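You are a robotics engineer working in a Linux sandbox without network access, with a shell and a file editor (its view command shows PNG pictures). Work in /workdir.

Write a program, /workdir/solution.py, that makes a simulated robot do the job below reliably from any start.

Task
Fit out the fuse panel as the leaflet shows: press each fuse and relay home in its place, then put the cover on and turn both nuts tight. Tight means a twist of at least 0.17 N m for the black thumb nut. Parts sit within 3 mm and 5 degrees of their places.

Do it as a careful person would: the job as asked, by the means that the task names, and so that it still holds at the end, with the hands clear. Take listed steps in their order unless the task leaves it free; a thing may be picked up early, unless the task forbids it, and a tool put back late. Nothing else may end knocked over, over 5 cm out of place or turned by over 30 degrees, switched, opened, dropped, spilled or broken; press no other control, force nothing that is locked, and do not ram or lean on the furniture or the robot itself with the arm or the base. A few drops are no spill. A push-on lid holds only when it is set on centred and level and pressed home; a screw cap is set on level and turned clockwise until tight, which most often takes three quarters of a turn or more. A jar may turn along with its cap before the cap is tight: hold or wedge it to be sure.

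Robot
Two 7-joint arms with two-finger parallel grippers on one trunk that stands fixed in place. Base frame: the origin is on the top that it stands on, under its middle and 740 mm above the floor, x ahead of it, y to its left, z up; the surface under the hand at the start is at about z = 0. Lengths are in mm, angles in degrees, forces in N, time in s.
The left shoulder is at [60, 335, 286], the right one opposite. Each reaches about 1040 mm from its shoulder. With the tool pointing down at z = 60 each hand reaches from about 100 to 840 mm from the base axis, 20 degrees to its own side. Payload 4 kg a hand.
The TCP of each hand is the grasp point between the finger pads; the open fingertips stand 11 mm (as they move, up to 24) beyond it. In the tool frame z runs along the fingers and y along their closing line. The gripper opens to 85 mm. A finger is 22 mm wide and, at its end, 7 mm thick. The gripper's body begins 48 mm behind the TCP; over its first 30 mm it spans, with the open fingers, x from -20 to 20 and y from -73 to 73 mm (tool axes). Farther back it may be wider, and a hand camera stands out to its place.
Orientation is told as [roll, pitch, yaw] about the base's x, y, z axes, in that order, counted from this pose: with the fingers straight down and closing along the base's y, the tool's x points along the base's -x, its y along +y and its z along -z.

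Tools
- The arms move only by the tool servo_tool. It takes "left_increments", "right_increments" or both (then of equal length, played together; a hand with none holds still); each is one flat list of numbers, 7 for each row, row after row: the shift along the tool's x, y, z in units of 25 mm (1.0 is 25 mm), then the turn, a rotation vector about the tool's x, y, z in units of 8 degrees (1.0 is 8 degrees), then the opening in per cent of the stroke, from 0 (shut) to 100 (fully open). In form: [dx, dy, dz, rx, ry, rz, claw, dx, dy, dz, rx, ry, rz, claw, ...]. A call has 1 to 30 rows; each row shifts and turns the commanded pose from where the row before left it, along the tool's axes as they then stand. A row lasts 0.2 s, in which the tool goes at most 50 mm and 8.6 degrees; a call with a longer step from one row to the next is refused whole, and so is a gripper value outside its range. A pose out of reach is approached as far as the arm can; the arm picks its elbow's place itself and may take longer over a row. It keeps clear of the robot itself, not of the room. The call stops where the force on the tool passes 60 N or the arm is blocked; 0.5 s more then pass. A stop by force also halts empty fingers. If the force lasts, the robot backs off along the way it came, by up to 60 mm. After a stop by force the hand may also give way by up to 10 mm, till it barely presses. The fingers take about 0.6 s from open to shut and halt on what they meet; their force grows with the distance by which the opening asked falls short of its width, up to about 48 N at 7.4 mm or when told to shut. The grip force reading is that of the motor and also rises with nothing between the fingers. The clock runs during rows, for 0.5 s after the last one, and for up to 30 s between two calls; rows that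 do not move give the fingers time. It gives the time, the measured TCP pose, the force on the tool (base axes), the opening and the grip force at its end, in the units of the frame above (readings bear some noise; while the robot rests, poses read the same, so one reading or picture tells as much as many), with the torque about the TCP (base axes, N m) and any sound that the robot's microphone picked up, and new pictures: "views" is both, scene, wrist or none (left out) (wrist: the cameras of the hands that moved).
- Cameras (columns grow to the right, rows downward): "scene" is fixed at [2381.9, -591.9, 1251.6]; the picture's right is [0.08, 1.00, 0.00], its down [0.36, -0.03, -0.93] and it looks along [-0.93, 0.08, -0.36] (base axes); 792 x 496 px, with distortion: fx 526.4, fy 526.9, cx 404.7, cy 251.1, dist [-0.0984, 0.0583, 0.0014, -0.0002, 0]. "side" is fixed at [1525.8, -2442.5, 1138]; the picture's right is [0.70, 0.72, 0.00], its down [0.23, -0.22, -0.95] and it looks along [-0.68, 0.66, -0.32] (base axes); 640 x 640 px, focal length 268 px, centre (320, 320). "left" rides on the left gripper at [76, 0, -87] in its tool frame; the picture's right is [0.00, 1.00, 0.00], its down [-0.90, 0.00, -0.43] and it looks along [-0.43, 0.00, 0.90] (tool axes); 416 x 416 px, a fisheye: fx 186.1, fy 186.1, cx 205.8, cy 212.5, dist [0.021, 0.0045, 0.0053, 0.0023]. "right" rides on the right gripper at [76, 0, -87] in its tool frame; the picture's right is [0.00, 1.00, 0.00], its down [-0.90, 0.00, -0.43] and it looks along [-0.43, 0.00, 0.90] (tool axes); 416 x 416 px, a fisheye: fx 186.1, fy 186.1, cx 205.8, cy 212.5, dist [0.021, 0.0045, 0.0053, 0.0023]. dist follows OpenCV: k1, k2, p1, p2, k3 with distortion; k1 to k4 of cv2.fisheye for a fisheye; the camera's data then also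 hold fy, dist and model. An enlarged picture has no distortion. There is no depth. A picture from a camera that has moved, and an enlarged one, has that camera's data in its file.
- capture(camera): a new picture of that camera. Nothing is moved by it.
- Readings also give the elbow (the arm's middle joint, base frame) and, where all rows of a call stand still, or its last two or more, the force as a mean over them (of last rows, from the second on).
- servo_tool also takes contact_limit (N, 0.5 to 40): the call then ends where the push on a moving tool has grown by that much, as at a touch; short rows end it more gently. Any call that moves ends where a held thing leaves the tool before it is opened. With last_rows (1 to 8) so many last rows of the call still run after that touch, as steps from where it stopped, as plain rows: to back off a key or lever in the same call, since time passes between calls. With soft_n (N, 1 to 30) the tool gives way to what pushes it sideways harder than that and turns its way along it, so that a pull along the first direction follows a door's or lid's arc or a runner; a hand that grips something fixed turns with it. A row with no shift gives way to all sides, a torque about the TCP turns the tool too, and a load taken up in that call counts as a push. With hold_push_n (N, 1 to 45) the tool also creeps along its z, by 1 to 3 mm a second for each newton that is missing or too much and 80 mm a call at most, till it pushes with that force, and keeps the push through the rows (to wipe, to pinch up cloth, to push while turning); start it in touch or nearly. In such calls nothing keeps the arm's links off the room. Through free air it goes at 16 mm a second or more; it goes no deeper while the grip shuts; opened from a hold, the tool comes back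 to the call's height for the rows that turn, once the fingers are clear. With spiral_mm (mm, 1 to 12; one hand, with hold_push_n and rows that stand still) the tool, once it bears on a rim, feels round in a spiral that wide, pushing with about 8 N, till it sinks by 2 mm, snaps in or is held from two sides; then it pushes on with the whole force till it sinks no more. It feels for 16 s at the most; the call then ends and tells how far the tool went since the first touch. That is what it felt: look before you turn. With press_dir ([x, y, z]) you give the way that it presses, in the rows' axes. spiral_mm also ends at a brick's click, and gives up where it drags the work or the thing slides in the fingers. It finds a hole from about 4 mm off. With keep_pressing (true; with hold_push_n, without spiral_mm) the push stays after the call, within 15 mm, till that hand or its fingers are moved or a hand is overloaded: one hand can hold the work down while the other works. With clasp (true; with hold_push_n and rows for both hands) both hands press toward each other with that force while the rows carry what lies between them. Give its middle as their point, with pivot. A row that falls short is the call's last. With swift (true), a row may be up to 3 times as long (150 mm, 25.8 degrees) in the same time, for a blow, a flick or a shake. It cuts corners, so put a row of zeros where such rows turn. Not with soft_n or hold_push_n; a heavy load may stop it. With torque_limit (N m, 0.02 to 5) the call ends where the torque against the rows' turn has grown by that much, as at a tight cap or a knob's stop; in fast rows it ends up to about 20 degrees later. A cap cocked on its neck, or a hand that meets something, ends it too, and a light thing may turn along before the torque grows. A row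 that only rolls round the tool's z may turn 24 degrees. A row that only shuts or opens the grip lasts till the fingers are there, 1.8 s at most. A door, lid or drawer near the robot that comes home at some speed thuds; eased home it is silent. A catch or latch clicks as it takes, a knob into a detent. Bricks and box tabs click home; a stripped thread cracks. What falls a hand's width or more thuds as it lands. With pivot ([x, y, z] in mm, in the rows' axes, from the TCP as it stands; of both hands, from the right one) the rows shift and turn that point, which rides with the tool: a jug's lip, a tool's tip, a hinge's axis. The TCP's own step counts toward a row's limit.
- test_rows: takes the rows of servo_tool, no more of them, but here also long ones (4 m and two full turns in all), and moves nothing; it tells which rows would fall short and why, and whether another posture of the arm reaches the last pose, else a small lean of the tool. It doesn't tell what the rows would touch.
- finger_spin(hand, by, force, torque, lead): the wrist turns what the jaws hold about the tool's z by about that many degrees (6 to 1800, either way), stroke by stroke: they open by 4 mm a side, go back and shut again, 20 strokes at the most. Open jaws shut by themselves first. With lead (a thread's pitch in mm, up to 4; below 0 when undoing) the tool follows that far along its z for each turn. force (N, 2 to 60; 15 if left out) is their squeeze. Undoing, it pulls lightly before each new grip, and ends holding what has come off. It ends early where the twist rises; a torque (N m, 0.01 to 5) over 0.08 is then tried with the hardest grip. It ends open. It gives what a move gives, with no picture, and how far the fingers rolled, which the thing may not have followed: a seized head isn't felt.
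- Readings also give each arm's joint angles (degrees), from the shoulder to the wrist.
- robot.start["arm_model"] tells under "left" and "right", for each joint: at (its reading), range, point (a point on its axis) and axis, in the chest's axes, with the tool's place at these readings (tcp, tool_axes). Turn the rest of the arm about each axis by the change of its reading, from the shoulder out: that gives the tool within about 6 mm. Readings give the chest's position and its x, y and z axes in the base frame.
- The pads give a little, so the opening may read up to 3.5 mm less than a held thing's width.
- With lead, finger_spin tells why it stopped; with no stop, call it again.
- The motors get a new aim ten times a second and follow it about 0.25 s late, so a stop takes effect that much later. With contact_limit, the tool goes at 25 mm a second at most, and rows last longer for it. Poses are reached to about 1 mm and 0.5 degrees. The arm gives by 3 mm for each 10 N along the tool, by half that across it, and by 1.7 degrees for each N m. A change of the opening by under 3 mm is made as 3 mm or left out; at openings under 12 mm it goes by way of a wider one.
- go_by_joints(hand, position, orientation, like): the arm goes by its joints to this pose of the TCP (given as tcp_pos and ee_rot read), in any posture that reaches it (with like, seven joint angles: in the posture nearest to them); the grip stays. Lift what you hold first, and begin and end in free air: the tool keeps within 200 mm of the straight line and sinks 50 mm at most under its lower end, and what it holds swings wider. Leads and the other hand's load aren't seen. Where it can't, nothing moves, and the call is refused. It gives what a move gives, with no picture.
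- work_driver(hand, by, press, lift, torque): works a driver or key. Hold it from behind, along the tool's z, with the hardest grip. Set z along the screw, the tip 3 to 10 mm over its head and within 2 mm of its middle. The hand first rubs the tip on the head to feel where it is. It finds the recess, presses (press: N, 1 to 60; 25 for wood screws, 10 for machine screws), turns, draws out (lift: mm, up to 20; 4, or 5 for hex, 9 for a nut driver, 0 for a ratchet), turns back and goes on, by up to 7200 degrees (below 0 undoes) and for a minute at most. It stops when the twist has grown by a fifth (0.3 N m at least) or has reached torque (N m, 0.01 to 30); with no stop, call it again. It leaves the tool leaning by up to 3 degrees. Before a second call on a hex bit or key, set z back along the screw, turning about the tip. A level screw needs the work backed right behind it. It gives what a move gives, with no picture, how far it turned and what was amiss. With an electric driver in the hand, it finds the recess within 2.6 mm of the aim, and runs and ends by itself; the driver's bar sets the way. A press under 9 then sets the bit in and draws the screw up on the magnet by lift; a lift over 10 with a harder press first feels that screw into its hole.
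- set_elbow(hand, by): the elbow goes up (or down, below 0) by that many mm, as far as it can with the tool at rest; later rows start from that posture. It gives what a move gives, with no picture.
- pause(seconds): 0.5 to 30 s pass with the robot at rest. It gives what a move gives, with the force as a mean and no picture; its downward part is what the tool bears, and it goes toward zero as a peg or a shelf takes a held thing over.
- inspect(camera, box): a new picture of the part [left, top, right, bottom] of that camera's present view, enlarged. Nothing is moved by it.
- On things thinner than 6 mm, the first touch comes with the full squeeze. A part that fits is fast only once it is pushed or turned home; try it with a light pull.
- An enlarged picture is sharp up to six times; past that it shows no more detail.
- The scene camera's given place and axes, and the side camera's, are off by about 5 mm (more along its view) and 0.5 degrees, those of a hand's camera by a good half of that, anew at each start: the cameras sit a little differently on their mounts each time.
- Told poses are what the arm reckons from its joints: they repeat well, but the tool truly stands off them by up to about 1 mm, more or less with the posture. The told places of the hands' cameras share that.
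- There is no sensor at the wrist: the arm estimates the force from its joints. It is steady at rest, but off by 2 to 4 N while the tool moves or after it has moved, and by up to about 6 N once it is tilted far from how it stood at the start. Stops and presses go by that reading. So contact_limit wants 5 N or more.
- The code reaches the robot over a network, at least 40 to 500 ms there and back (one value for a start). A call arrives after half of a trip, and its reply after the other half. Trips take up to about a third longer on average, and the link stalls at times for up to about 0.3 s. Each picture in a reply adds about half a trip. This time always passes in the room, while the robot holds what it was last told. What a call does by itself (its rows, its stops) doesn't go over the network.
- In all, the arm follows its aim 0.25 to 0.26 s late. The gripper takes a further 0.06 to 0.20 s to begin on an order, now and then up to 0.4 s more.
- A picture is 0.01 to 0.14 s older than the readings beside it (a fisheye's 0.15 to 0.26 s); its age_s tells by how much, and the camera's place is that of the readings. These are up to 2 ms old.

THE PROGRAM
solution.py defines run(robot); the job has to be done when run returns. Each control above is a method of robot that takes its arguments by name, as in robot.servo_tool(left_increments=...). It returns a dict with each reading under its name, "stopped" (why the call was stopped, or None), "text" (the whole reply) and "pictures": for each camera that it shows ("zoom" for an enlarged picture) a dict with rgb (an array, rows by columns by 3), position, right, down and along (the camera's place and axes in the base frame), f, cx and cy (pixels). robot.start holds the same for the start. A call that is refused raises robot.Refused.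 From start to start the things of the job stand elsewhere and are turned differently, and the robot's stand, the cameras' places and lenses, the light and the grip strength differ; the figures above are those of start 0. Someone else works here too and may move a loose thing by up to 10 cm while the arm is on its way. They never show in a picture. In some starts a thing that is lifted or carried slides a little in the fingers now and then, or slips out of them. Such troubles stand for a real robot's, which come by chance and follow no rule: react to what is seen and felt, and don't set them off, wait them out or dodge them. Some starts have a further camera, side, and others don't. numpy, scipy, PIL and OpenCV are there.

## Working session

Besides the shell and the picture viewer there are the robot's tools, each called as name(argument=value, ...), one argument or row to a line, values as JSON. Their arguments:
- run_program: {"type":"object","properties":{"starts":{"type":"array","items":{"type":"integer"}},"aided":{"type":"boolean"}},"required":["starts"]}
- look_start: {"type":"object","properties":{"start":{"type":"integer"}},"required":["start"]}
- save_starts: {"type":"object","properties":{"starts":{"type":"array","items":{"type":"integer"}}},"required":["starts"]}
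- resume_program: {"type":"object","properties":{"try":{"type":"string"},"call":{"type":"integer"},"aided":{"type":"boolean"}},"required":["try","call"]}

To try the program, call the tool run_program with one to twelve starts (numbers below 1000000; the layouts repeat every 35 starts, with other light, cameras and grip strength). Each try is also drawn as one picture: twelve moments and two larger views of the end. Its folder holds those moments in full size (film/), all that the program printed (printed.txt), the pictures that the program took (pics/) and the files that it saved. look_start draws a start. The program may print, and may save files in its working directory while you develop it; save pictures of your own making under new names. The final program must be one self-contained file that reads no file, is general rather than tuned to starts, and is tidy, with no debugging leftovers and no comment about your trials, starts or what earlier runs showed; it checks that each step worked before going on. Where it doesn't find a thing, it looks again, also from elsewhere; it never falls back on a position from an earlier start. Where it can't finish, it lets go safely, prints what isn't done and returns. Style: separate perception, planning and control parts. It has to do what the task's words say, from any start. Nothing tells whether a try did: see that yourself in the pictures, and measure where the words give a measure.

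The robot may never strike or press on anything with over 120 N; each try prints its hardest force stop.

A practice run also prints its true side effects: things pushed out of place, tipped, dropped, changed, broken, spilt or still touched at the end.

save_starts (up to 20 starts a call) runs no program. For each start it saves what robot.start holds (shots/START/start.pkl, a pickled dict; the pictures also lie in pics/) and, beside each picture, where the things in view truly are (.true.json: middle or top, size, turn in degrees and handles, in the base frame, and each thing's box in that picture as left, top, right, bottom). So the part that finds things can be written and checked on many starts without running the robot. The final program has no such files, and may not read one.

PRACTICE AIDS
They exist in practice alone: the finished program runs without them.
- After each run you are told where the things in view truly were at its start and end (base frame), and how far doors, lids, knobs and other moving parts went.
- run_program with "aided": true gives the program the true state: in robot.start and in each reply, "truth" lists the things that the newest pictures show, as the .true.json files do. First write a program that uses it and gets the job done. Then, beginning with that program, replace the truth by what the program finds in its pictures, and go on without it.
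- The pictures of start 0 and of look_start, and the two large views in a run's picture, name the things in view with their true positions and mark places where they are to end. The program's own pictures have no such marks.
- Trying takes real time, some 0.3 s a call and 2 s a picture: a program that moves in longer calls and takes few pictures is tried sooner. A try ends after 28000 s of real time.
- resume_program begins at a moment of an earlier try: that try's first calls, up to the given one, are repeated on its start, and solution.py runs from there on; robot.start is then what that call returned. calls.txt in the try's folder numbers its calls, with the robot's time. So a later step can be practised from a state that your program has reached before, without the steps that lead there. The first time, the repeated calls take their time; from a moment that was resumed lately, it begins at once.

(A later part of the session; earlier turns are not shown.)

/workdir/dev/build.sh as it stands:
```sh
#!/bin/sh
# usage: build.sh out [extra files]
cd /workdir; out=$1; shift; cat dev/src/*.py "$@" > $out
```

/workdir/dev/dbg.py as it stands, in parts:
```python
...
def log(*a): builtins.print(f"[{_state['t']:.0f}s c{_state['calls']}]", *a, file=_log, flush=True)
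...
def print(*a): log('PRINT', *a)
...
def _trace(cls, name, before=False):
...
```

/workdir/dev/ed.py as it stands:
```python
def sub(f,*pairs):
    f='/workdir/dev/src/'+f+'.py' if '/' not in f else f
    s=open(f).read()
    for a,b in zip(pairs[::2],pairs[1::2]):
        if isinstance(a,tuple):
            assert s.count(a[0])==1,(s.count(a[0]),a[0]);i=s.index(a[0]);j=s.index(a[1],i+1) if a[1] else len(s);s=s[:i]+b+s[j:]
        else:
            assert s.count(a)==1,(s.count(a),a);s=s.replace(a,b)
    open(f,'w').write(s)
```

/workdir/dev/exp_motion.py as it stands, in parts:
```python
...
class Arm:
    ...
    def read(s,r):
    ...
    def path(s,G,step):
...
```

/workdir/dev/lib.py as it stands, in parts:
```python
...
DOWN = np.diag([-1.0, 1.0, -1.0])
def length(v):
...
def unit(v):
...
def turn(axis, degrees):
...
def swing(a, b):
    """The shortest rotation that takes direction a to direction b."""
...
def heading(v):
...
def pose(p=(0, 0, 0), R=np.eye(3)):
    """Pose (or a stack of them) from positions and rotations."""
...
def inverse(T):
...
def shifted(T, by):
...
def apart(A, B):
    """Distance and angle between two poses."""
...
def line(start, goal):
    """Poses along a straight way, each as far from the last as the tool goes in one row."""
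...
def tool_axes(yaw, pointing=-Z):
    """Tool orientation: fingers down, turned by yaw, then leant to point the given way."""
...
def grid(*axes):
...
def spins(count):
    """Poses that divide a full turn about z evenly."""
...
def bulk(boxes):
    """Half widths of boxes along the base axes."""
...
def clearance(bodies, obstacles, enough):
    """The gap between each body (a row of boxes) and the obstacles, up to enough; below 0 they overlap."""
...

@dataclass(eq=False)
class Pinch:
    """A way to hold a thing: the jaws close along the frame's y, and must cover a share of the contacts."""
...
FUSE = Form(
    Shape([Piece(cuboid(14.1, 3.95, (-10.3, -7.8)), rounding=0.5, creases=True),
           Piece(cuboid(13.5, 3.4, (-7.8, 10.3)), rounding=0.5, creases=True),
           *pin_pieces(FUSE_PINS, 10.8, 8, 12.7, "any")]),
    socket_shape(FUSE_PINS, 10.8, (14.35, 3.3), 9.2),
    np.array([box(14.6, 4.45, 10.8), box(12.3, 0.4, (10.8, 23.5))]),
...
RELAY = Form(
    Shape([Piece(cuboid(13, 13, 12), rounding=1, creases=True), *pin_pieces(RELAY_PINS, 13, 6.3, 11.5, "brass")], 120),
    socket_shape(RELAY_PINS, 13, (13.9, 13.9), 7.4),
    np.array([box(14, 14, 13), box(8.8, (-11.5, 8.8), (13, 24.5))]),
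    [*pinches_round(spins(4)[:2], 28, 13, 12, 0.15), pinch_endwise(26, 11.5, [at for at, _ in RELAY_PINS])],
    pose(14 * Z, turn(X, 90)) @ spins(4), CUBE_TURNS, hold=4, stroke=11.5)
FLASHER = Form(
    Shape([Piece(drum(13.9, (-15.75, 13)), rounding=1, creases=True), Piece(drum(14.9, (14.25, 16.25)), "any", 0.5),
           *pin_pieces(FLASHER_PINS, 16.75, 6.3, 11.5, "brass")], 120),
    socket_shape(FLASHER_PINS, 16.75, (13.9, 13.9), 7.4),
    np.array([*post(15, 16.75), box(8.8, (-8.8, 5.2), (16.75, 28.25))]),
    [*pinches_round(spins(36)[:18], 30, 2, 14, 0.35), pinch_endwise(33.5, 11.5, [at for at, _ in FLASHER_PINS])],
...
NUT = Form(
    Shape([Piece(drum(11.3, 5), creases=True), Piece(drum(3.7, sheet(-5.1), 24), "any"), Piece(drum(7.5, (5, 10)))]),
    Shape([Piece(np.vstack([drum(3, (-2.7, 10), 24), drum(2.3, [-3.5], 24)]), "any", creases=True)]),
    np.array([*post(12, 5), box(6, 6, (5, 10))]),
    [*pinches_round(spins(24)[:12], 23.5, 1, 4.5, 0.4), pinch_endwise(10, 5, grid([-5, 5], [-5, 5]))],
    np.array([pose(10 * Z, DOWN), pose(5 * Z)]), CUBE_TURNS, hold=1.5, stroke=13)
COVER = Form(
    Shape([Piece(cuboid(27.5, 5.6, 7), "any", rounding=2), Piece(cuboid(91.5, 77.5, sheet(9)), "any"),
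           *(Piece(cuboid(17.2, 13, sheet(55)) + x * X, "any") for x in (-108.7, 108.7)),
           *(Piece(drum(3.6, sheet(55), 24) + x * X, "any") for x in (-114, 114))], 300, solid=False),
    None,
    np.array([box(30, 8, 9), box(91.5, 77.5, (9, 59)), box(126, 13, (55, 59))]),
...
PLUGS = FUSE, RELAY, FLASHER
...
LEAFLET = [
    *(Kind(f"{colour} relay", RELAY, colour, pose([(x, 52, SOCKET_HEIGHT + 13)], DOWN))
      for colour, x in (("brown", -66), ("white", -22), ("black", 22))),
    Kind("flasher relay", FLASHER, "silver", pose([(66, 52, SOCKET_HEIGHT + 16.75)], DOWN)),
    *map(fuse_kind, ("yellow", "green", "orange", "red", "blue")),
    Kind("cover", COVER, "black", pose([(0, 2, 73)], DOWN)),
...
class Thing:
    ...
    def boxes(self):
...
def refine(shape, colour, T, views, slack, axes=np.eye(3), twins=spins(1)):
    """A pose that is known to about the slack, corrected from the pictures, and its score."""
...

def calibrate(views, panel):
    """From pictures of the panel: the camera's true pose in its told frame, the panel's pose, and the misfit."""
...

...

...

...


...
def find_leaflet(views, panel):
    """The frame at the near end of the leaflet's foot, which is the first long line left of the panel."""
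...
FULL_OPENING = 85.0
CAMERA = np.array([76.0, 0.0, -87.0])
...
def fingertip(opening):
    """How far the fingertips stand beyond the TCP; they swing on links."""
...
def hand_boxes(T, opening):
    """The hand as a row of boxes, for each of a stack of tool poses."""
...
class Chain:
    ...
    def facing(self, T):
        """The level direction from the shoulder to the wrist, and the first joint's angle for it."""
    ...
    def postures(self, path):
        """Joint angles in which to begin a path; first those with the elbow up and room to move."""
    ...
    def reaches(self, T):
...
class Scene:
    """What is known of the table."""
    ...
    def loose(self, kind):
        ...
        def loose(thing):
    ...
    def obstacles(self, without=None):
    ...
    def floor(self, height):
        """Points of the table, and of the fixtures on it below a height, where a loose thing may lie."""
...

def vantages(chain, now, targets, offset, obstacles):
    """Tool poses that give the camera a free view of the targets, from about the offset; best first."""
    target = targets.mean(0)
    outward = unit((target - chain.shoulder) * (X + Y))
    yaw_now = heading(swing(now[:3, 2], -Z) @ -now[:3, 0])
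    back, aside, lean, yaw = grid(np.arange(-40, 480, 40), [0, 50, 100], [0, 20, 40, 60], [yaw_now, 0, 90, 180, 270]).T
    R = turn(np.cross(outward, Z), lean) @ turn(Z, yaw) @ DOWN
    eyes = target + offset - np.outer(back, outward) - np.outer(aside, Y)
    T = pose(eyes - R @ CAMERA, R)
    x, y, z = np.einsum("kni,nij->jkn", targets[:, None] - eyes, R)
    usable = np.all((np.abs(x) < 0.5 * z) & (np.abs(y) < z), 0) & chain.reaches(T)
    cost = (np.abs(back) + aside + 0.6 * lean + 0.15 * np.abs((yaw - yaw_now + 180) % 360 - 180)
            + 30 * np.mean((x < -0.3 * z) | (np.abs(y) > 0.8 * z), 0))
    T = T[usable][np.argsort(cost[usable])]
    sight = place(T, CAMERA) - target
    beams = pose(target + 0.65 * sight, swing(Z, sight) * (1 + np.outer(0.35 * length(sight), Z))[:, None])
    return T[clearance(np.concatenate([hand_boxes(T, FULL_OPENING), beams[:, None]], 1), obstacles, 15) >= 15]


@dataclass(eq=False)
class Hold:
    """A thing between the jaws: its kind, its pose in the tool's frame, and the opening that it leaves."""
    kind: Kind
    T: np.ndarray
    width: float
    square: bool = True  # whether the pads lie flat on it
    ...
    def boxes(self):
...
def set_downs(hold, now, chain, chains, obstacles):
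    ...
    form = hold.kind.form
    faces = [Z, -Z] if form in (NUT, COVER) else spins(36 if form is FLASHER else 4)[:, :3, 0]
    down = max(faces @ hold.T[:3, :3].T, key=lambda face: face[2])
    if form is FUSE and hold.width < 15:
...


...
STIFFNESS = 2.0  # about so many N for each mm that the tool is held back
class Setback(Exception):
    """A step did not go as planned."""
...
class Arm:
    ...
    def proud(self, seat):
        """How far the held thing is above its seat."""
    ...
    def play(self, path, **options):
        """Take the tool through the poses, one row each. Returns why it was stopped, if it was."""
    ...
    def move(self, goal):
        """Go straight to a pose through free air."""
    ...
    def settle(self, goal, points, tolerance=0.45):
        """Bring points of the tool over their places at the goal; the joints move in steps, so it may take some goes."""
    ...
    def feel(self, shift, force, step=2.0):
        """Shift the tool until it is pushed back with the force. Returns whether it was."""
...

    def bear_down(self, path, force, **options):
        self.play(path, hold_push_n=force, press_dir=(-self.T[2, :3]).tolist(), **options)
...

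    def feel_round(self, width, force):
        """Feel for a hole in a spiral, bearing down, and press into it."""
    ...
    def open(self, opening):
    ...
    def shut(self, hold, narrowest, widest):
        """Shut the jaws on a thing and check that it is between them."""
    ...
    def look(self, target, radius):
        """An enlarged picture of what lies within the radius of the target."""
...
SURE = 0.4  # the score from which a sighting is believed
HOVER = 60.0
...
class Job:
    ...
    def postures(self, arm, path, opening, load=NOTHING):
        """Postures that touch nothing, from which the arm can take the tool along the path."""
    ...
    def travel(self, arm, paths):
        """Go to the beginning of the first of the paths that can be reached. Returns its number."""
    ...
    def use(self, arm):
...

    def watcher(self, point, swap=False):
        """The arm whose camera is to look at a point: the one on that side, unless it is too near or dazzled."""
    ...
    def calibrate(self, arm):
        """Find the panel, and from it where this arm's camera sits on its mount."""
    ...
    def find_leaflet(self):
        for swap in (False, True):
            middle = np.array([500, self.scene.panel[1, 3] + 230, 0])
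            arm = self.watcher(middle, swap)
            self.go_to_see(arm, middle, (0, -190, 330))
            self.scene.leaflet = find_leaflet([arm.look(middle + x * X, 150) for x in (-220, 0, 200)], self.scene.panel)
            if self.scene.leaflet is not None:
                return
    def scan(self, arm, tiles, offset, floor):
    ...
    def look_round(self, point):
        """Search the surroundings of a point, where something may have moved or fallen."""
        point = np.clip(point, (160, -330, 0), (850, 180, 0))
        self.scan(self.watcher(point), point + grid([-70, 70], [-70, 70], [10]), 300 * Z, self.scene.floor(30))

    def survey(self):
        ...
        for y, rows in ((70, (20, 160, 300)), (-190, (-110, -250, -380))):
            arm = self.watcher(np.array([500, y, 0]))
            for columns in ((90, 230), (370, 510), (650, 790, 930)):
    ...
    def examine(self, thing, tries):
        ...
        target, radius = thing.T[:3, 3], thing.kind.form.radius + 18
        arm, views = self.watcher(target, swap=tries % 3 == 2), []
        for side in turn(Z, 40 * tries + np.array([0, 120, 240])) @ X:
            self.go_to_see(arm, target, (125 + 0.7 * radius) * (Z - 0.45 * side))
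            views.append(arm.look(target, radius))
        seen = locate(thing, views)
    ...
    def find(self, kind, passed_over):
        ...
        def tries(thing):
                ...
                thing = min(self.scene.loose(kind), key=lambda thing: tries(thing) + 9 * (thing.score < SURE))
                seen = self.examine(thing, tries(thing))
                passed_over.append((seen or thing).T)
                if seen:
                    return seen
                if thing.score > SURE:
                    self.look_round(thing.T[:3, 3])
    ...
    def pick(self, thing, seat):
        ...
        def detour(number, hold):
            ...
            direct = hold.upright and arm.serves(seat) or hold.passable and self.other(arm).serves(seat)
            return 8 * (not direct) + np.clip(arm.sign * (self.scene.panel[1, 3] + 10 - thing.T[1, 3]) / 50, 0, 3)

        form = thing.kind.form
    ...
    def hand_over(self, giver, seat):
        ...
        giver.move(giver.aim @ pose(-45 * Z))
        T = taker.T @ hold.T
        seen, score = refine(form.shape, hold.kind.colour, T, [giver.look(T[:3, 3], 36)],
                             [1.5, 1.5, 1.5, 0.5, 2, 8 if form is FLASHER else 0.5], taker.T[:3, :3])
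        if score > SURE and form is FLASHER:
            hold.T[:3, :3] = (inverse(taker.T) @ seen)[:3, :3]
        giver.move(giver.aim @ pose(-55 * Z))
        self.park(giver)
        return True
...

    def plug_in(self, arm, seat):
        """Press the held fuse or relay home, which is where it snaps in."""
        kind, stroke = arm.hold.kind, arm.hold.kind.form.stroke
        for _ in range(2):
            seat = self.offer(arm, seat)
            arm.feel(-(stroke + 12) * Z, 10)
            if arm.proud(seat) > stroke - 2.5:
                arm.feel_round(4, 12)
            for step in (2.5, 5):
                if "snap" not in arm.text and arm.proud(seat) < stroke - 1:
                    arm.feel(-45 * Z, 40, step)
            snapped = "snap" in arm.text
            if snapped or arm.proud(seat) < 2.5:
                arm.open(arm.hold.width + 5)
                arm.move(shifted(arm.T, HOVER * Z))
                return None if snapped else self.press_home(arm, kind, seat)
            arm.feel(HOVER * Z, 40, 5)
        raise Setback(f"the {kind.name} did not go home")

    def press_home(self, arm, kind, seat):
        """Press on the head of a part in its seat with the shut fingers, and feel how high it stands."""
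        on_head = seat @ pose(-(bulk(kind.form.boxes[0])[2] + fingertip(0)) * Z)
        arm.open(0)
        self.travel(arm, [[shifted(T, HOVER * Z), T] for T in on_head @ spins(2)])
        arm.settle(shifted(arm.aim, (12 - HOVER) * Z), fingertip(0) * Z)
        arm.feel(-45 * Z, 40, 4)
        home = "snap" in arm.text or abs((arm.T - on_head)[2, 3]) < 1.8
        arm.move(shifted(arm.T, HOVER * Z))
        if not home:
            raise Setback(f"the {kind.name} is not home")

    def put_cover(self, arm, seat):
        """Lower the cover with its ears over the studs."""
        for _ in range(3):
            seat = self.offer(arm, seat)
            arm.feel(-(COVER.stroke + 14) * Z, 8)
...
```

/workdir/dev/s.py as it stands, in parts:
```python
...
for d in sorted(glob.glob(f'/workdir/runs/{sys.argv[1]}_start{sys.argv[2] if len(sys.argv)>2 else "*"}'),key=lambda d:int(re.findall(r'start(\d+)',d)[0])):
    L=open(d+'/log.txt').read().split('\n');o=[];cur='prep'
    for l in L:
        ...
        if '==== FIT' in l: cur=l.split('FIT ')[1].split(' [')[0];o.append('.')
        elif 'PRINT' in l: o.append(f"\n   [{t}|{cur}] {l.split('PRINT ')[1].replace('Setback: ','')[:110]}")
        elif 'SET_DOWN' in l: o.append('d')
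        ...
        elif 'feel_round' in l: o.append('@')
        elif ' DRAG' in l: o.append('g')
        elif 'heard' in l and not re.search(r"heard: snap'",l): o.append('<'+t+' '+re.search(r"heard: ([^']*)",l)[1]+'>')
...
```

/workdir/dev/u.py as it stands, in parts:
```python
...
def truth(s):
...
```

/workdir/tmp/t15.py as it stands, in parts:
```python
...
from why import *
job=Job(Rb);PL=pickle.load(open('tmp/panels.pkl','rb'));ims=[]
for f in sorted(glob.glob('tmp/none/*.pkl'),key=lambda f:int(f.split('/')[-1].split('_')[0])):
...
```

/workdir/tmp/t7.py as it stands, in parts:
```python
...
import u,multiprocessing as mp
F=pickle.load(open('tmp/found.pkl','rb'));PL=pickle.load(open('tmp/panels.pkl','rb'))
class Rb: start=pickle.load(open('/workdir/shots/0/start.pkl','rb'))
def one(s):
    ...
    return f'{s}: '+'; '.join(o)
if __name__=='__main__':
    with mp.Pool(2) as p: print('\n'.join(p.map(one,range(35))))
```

View /workdir/tmp/a.png

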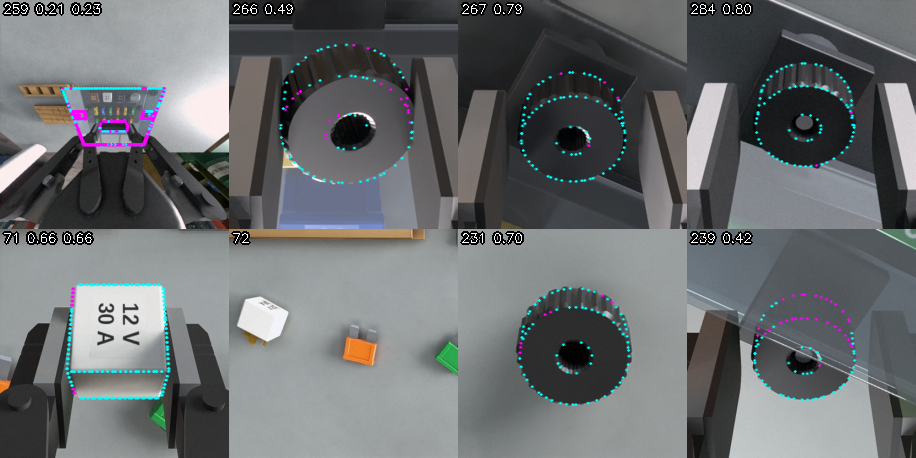

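```bash
cd /workdir && cat > tmp/e.py <<'EOF'
import sys;sys.path.insert(0,'dev')
from ed import sub
sub('e_arm','''    def bear_down(''','''    def press(self, force, rocking=0):
        """Push straight down, up to the force, then ease off. Returns whether something snapped in.

        Under load the arm gives way outward, which would cock a part, so the aim is drawn in against that.
        """
        slant, rest = -Z - 0.3 * self.chain.facing(self.T)[0], self.force
        for _ in range(12):
            load = self.force - rest
            if "snap" in self.text or load[2] > force - 3:
                break
            self.play([shifted(self.aim, (min(force - load[2], 12) * slant + 0.7 * load * (X + Y)) / STIFFNESS)] * 2)
        if rocking and not self.stopped and "snap" not in self.text:
            self.play(shifted(self.aim, rocking * turn(Z, np.arange(0, 720, 45)) @ X))
        snapped = "snap" in self.text
        self.play(line(self.aim, self.T))
        return snapped or "snap" in self.text

    def bear_down(''')
sub('d_plan',('def vantages(','@dataclass(eq=False)\nclass Hold'),'''def vantages(chain, now, targets, offset, obstacles):
    """Tool poses that give the camera a free view of the targets from about the offset, and their costs; best first."""
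    target = targets.mean(0)
    outward = unit((target - chain.shoulder) * (X + Y))
    across = np.cross(outward, Z)
    yaw_now = heading(swing(now[:3, 2], -Z) @ -now[:3, 0])
    back, aside, lean, yaw = grid(np.arange(-120, 480, 40), np.arange(-100, 101, 50), np.arange(-20, 61, 20),
                                  [yaw_now, 0, 90, 180, 270]).T
    R = turn(across, lean) @ turn(Z, yaw) @ DOWN
    eyes = target + offset - np.outer(back, outward) + np.outer(aside, across)
    T = pose(eyes - R @ CAMERA, R)
    x, y, z = np.einsum("kni,nij->jkn", targets[:, None] - eyes, R)
    usable = np.all((np.abs(x) < 0.5 * z) & (np.abs(y) < z), 0) & chain.reaches(T)
    cost = (np.hypot(back, aside) + 0.6 * np.abs(lean) + 0.15 * np.abs((yaw - yaw_now + 180) % 360 - 180)
            + 30 * np.mean((x < -0.3 * z) | (np.abs(y) > 0.8 * z), 0))
    order = np.flatnonzero(usable)[np.argsort(cost[usable])]
    for some in np.array_split(order, len(order) // 100 + 1):
        sight = eyes[some] - target
        beams = pose(target + 0.65 * sight, swing(Z, sight) * (1 + np.outer(0.35 * length(sight), Z))[:, None])
        free = ((clearance(hand_boxes(T[some], FULL_OPENING), obstacles, 15) >= 15)
                & (clearance(beams[:, None], obstacles, 5) >= 5))
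        yield from zip(T[some[free]], cost[some[free]])


''',
'''    faces = [Z, -Z] if form in (NUT, COVER) else spins(36 if form is FLASHER else 4)[:, :3, 0]
''','''    faces = spins({FUSE: 2, RELAY: 4, FLASHER: 36}[form])[:, :3, 1] if form in PLUGS else [Z, -Z]
''')
sub('f_job',('    def watcher(self','    def calibrate('),'''    def vantages(self, arm, targets, offset):
        options = vantages(arm.chain, arm.T, np.atleast_2d(targets), offset, self.scene.obstacles())
        return list(itertools.islice(options, 60))

    def watcher(self, targets, offsets, swap=False):
        """The arm whose camera is to look at the targets from the offsets: by preference the one on their side."""
        def drawbacks(arm):
            awkward = [next((cost for T, cost in self.vantages(arm, targets, offset)
                             if self.postures(arm, [T], FULL_OPENING)), 2000) for offset in offsets]
            far = arm.sign * (np.atleast_2d(targets)[:, 1].mean() - self.scene.panel[1, 3] - 10) < 0
            return np.mean(awkward) + 10 * max(arm.grey.max() - 225, 0) + far * (-300 if swap else 50)

        return self.use(min(self.arms, key=drawbacks))

    def go_to_see(self, arm, targets, offset):
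        self.travel(arm, [[T] for T, _ in self.vantages(arm, targets, offset)])
        if not arm.hold and arm.width < FULL_OPENING - 5:
            arm.open(FULL_OPENING)

''',
'''            middle = np.array([500, self.scene.panel[1, 3] + 230, 0])
            arm = self.watcher(middle, swap)
            self.go_to_see(arm, middle, (0, -190, 330))
            self.scene.leaflet = find_leaflet([arm.look(middle + x * X, 150) for x in (-220, 0, 200)], self.scene.panel)
''','''            middle, offset = np.array([(500, self.scene.panel[1, 3] + 230, 0), (0, -190, 330)])
            arm = self.watcher(middle, [offset], swap)
            self.go_to_see(arm, middle, offset)
            views = [arm.look(middle + x * X, 150) for x in (-220, 0, 200)]
            self.scene.leaflet = find_leaflet(views, self.scene.panel)
''',
'''        point = np.clip(point, (160, -330, 0), (850, 180, 0))
        self.scan(self.watcher(point), point + grid([-70, 70], [-70, 70], [10]), 300 * Z, self.scene.floor(30))
''','''        tiles = np.clip(point, (160, -330, 0), (850, 180, 0)) + grid([-70, 70], [-70, 70], [10])
        self.scan(self.watcher(tiles, [300 * Z]), tiles, 300 * Z, self.scene.floor(30))
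''',
'self.watcher(np.array([500, y, 0]))','self.watcher(np.array([500, y, 0]), [290 * Z])',
'''        arm, views = self.watcher(target, swap=tries % 3 == 2), []
        for side in turn(Z, 40 * tries + np.array([0, 120, 240])) @ X:
            self.go_to_see(arm, target, (125 + 0.7 * radius) * (Z - 0.45 * side))
''','''        offsets = (125 + 0.7 * radius) * (Z - 0.45 * turn(Z, 40 * tries + np.array([0, 120, 240])) @ X)
        arm, views = self.watcher(target, offsets, swap=tries % 3 == 2), []
        for offset in offsets:
            self.go_to_see(arm, target, offset)
''',
'''                seen = self.examine(thing, tries(thing))
                passed_over.append((seen or thing).T)
                if seen:
                    return seen
''','''                passed_over.append(thing.T)
                if seen := self.examine(thing, tries(thing) - 1):
                    return seen
''',
'''            return 8 * (not direct) + np.clip(arm.sign * (self.scene.panel[1, 3] + 10 - thing.T[1, 3]) / 50, 0, 3)
''','''            far = arm.sign * (self.scene.panel[1, 3] + 10 - thing.T[1, 3])
            return 7 * (not direct) + 5 * (not hold.upright and not hold.passable) + np.clip(far / 50, 0, 3)
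''',
('        T = taker.T @ hold.T\n','        giver.move(giver.aim @ pose(-55'),'''        T = taker.T @ hold.T
        seen, score = refine(form.shape, "any", T, [giver.look(T[:3, 3], 36)],
                             [1.5, 1.5, 1.5, 0.5, 5, 8 if form is FLASHER else 0.5], taker.T[:3, :3])
        if score > SURE:
            hold.T = inverse(taker.T) @ seen
            hold.T[1, 3] = 0
''',
('    def plug_in(self','    def put_cover('),'''    def plug_in(self, arm, seat):
        """Press the held fuse or relay home, which is where it snaps in. If it sticks, draw it out and try anew."""
        hold, form = arm.hold, arm.hold.kind.form
        for _ in range(2):
            seat = self.offer(arm, seat)
            arm.feel(-(form.stroke + 12) * Z, 10)
            if arm.proud(seat) > form.stroke - 2.5:
                arm.feel_round(4, 12)
            if arm.proud(seat) < form.stroke - 1:
                snapped = arm.press(18 if form is FLASHER else 38)  # a round can would tilt between the pads
                if snapped or arm.proud(seat) < form.stroke - 3:
                    grip = arm.T
                    arm.open(hold.width + 5)
                    arm.move(shifted(grip, HOVER * Z))
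                    if snapped or self.press_home(arm, form, seat):
                        return
                    arm.open(hold.width + 7)
                    self.travel(arm, [[shifted(grip, HOVER * Z), grip]])
                    arm.feel(-HOVER * Z, 8, step=4)
                    arm.shut(hold, hold.width - 3.5, hold.width + 1.5)
            arm.feel(HOVER * Z, 40, 5)
        raise Setback(f"the {hold.kind.name} did not go home")

    def press_home(self, arm, form, seat):
        """Press on the head of a part in its seat with the shut fingers. Returns whether it is home."""
        on_head = seat @ pose(-(bulk(form.boxes[0])[2] + fingertip(0)) * Z) @ spins(2 if form is FUSE else 4)
        on_head = min(on_head, key=lambda T: apart(T, arm.T)[1])
        arm.open(0)
        arm.settle(shifted(on_head, (form.stroke + 4) * Z), fingertip(0) * Z)
        arm.feel(-30 * Z, 8)
        home = arm.press(50, rocking=4) or abs((arm.T - on_head)[2, 3]) < 1.8
        arm.move(shifted(arm.T, HOVER * Z))
        return home

''')
EOF
python tmp/e.py && cat >> dev/dbg.py <<'EOF'
_trace(Arm, 'press')
_call = Arm.call
def _call2(self, control, **k):
    try: _call(self, control, **k)
    except Refusal as e:
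        log('REFUSED', str(e)[:200], self.joints.round(), np.round(k.get('like', 0))); raise
Arm.call = _call2
EOF
sed -i "s/elif ' DRAG' in l/elif 'REFUSED' in l: o.append('r')\n        elif 'PRESS_HOME' in l: o.append('p')\n        elif ' DRAG' in l/" dev/s.py
python - <<'EOF'
s=open('/workdir/dev/s.py').read()
s=s.replace("""elif 'PRINT' in l: o.append(""","""elif 'PRINT' in l and l.split('PRINT')[1]==globals().get('last'): o.append('!')
        elif 'PRINT' in l: last=l.split('PRINT')[1];o.append(""").replace("o=[];cur","o=[];last=0;cur")
open('/workdir/dev/s.py','w').write(s)
EOF
dev/build.sh dev/lib.py; cat > tmp/t17.py <<'EOF'
import sys,pickle,time;sys.path.insert(0,'/workdir/dev')
from lib import *
import u,multiprocessing as mp
F=pickle.load(open('tmp/found.pkl','rb'));PL=pickle.load(open('tmp/panels.pkl','rb'))
class Rb: start=pickle.load(open('/workdir/shots/0/start.pkl','rb'))
def one(s):
    job=Job(Rb);o=[]
    c=[t for t in u.truth(s) if 'cover' in t['name']][0]
    job.scene=sc=Scene(*PL[s],[Thing(LEAFLET[-2],pose((*c['centre'][:2],59),tool_axes(c['yaw'])),1)]+[Thing(LEAFLET[k],shifted(T,4*Z*(k==10)),v) for k,T,v in F[s] if T[2,3]<17])
    for k in LEAFLET:
        for th in sc.loose(k):
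            p=th.T[:3,3];t=time.time()
            if 250<p[0]<750 and p[1]<100: continue
            offs=(125+.7*(k.form.radius+18))*(Z-.45*turn(Z,np.array([0,120,240]))@X)
            C=np.array([[next((cost for T,cost in job.vantages(a,p,f) if job.postures(a,[T],85)),999) for f in offs] for a in job.arms]).astype(int)
            if C.max(1).min()>(250 if k.form is COVER else 90): o.append(f'{k.colour}{p[:2].astype(int)}{C.tolist()}{time.time()-t:.0f}s')
    return f'{s}: '+'; '.join(o)+'\n' if o else ''
if __name__=='__main__':
    with mp.Pool(2) as p: print(''.join(p.map(one,range(35))).replace(', ',','))
EOF
time OMP_NUM_THREADS=1 python tmp/t17.py
```

```text
0: black[ 859 -187][[24,77,104],[50,170,129]]0s
15: silver[ 157 -311][[132,12,12],[94,40,0]]0s
21: black[875 -48][[24,77,118],[38,158,117]]0s
23: white[261 238][[13,13,93],[55,13,113]]0s
34: black[963 -62][[49,143,167],[89,196,166]]0s

real	0m19.599s
user	0m30.576s
sys	0m3.674s
```

```bash
cd /workdir && dev/build.sh solution.py dev/dbg.py
```

```text
(no output)
```

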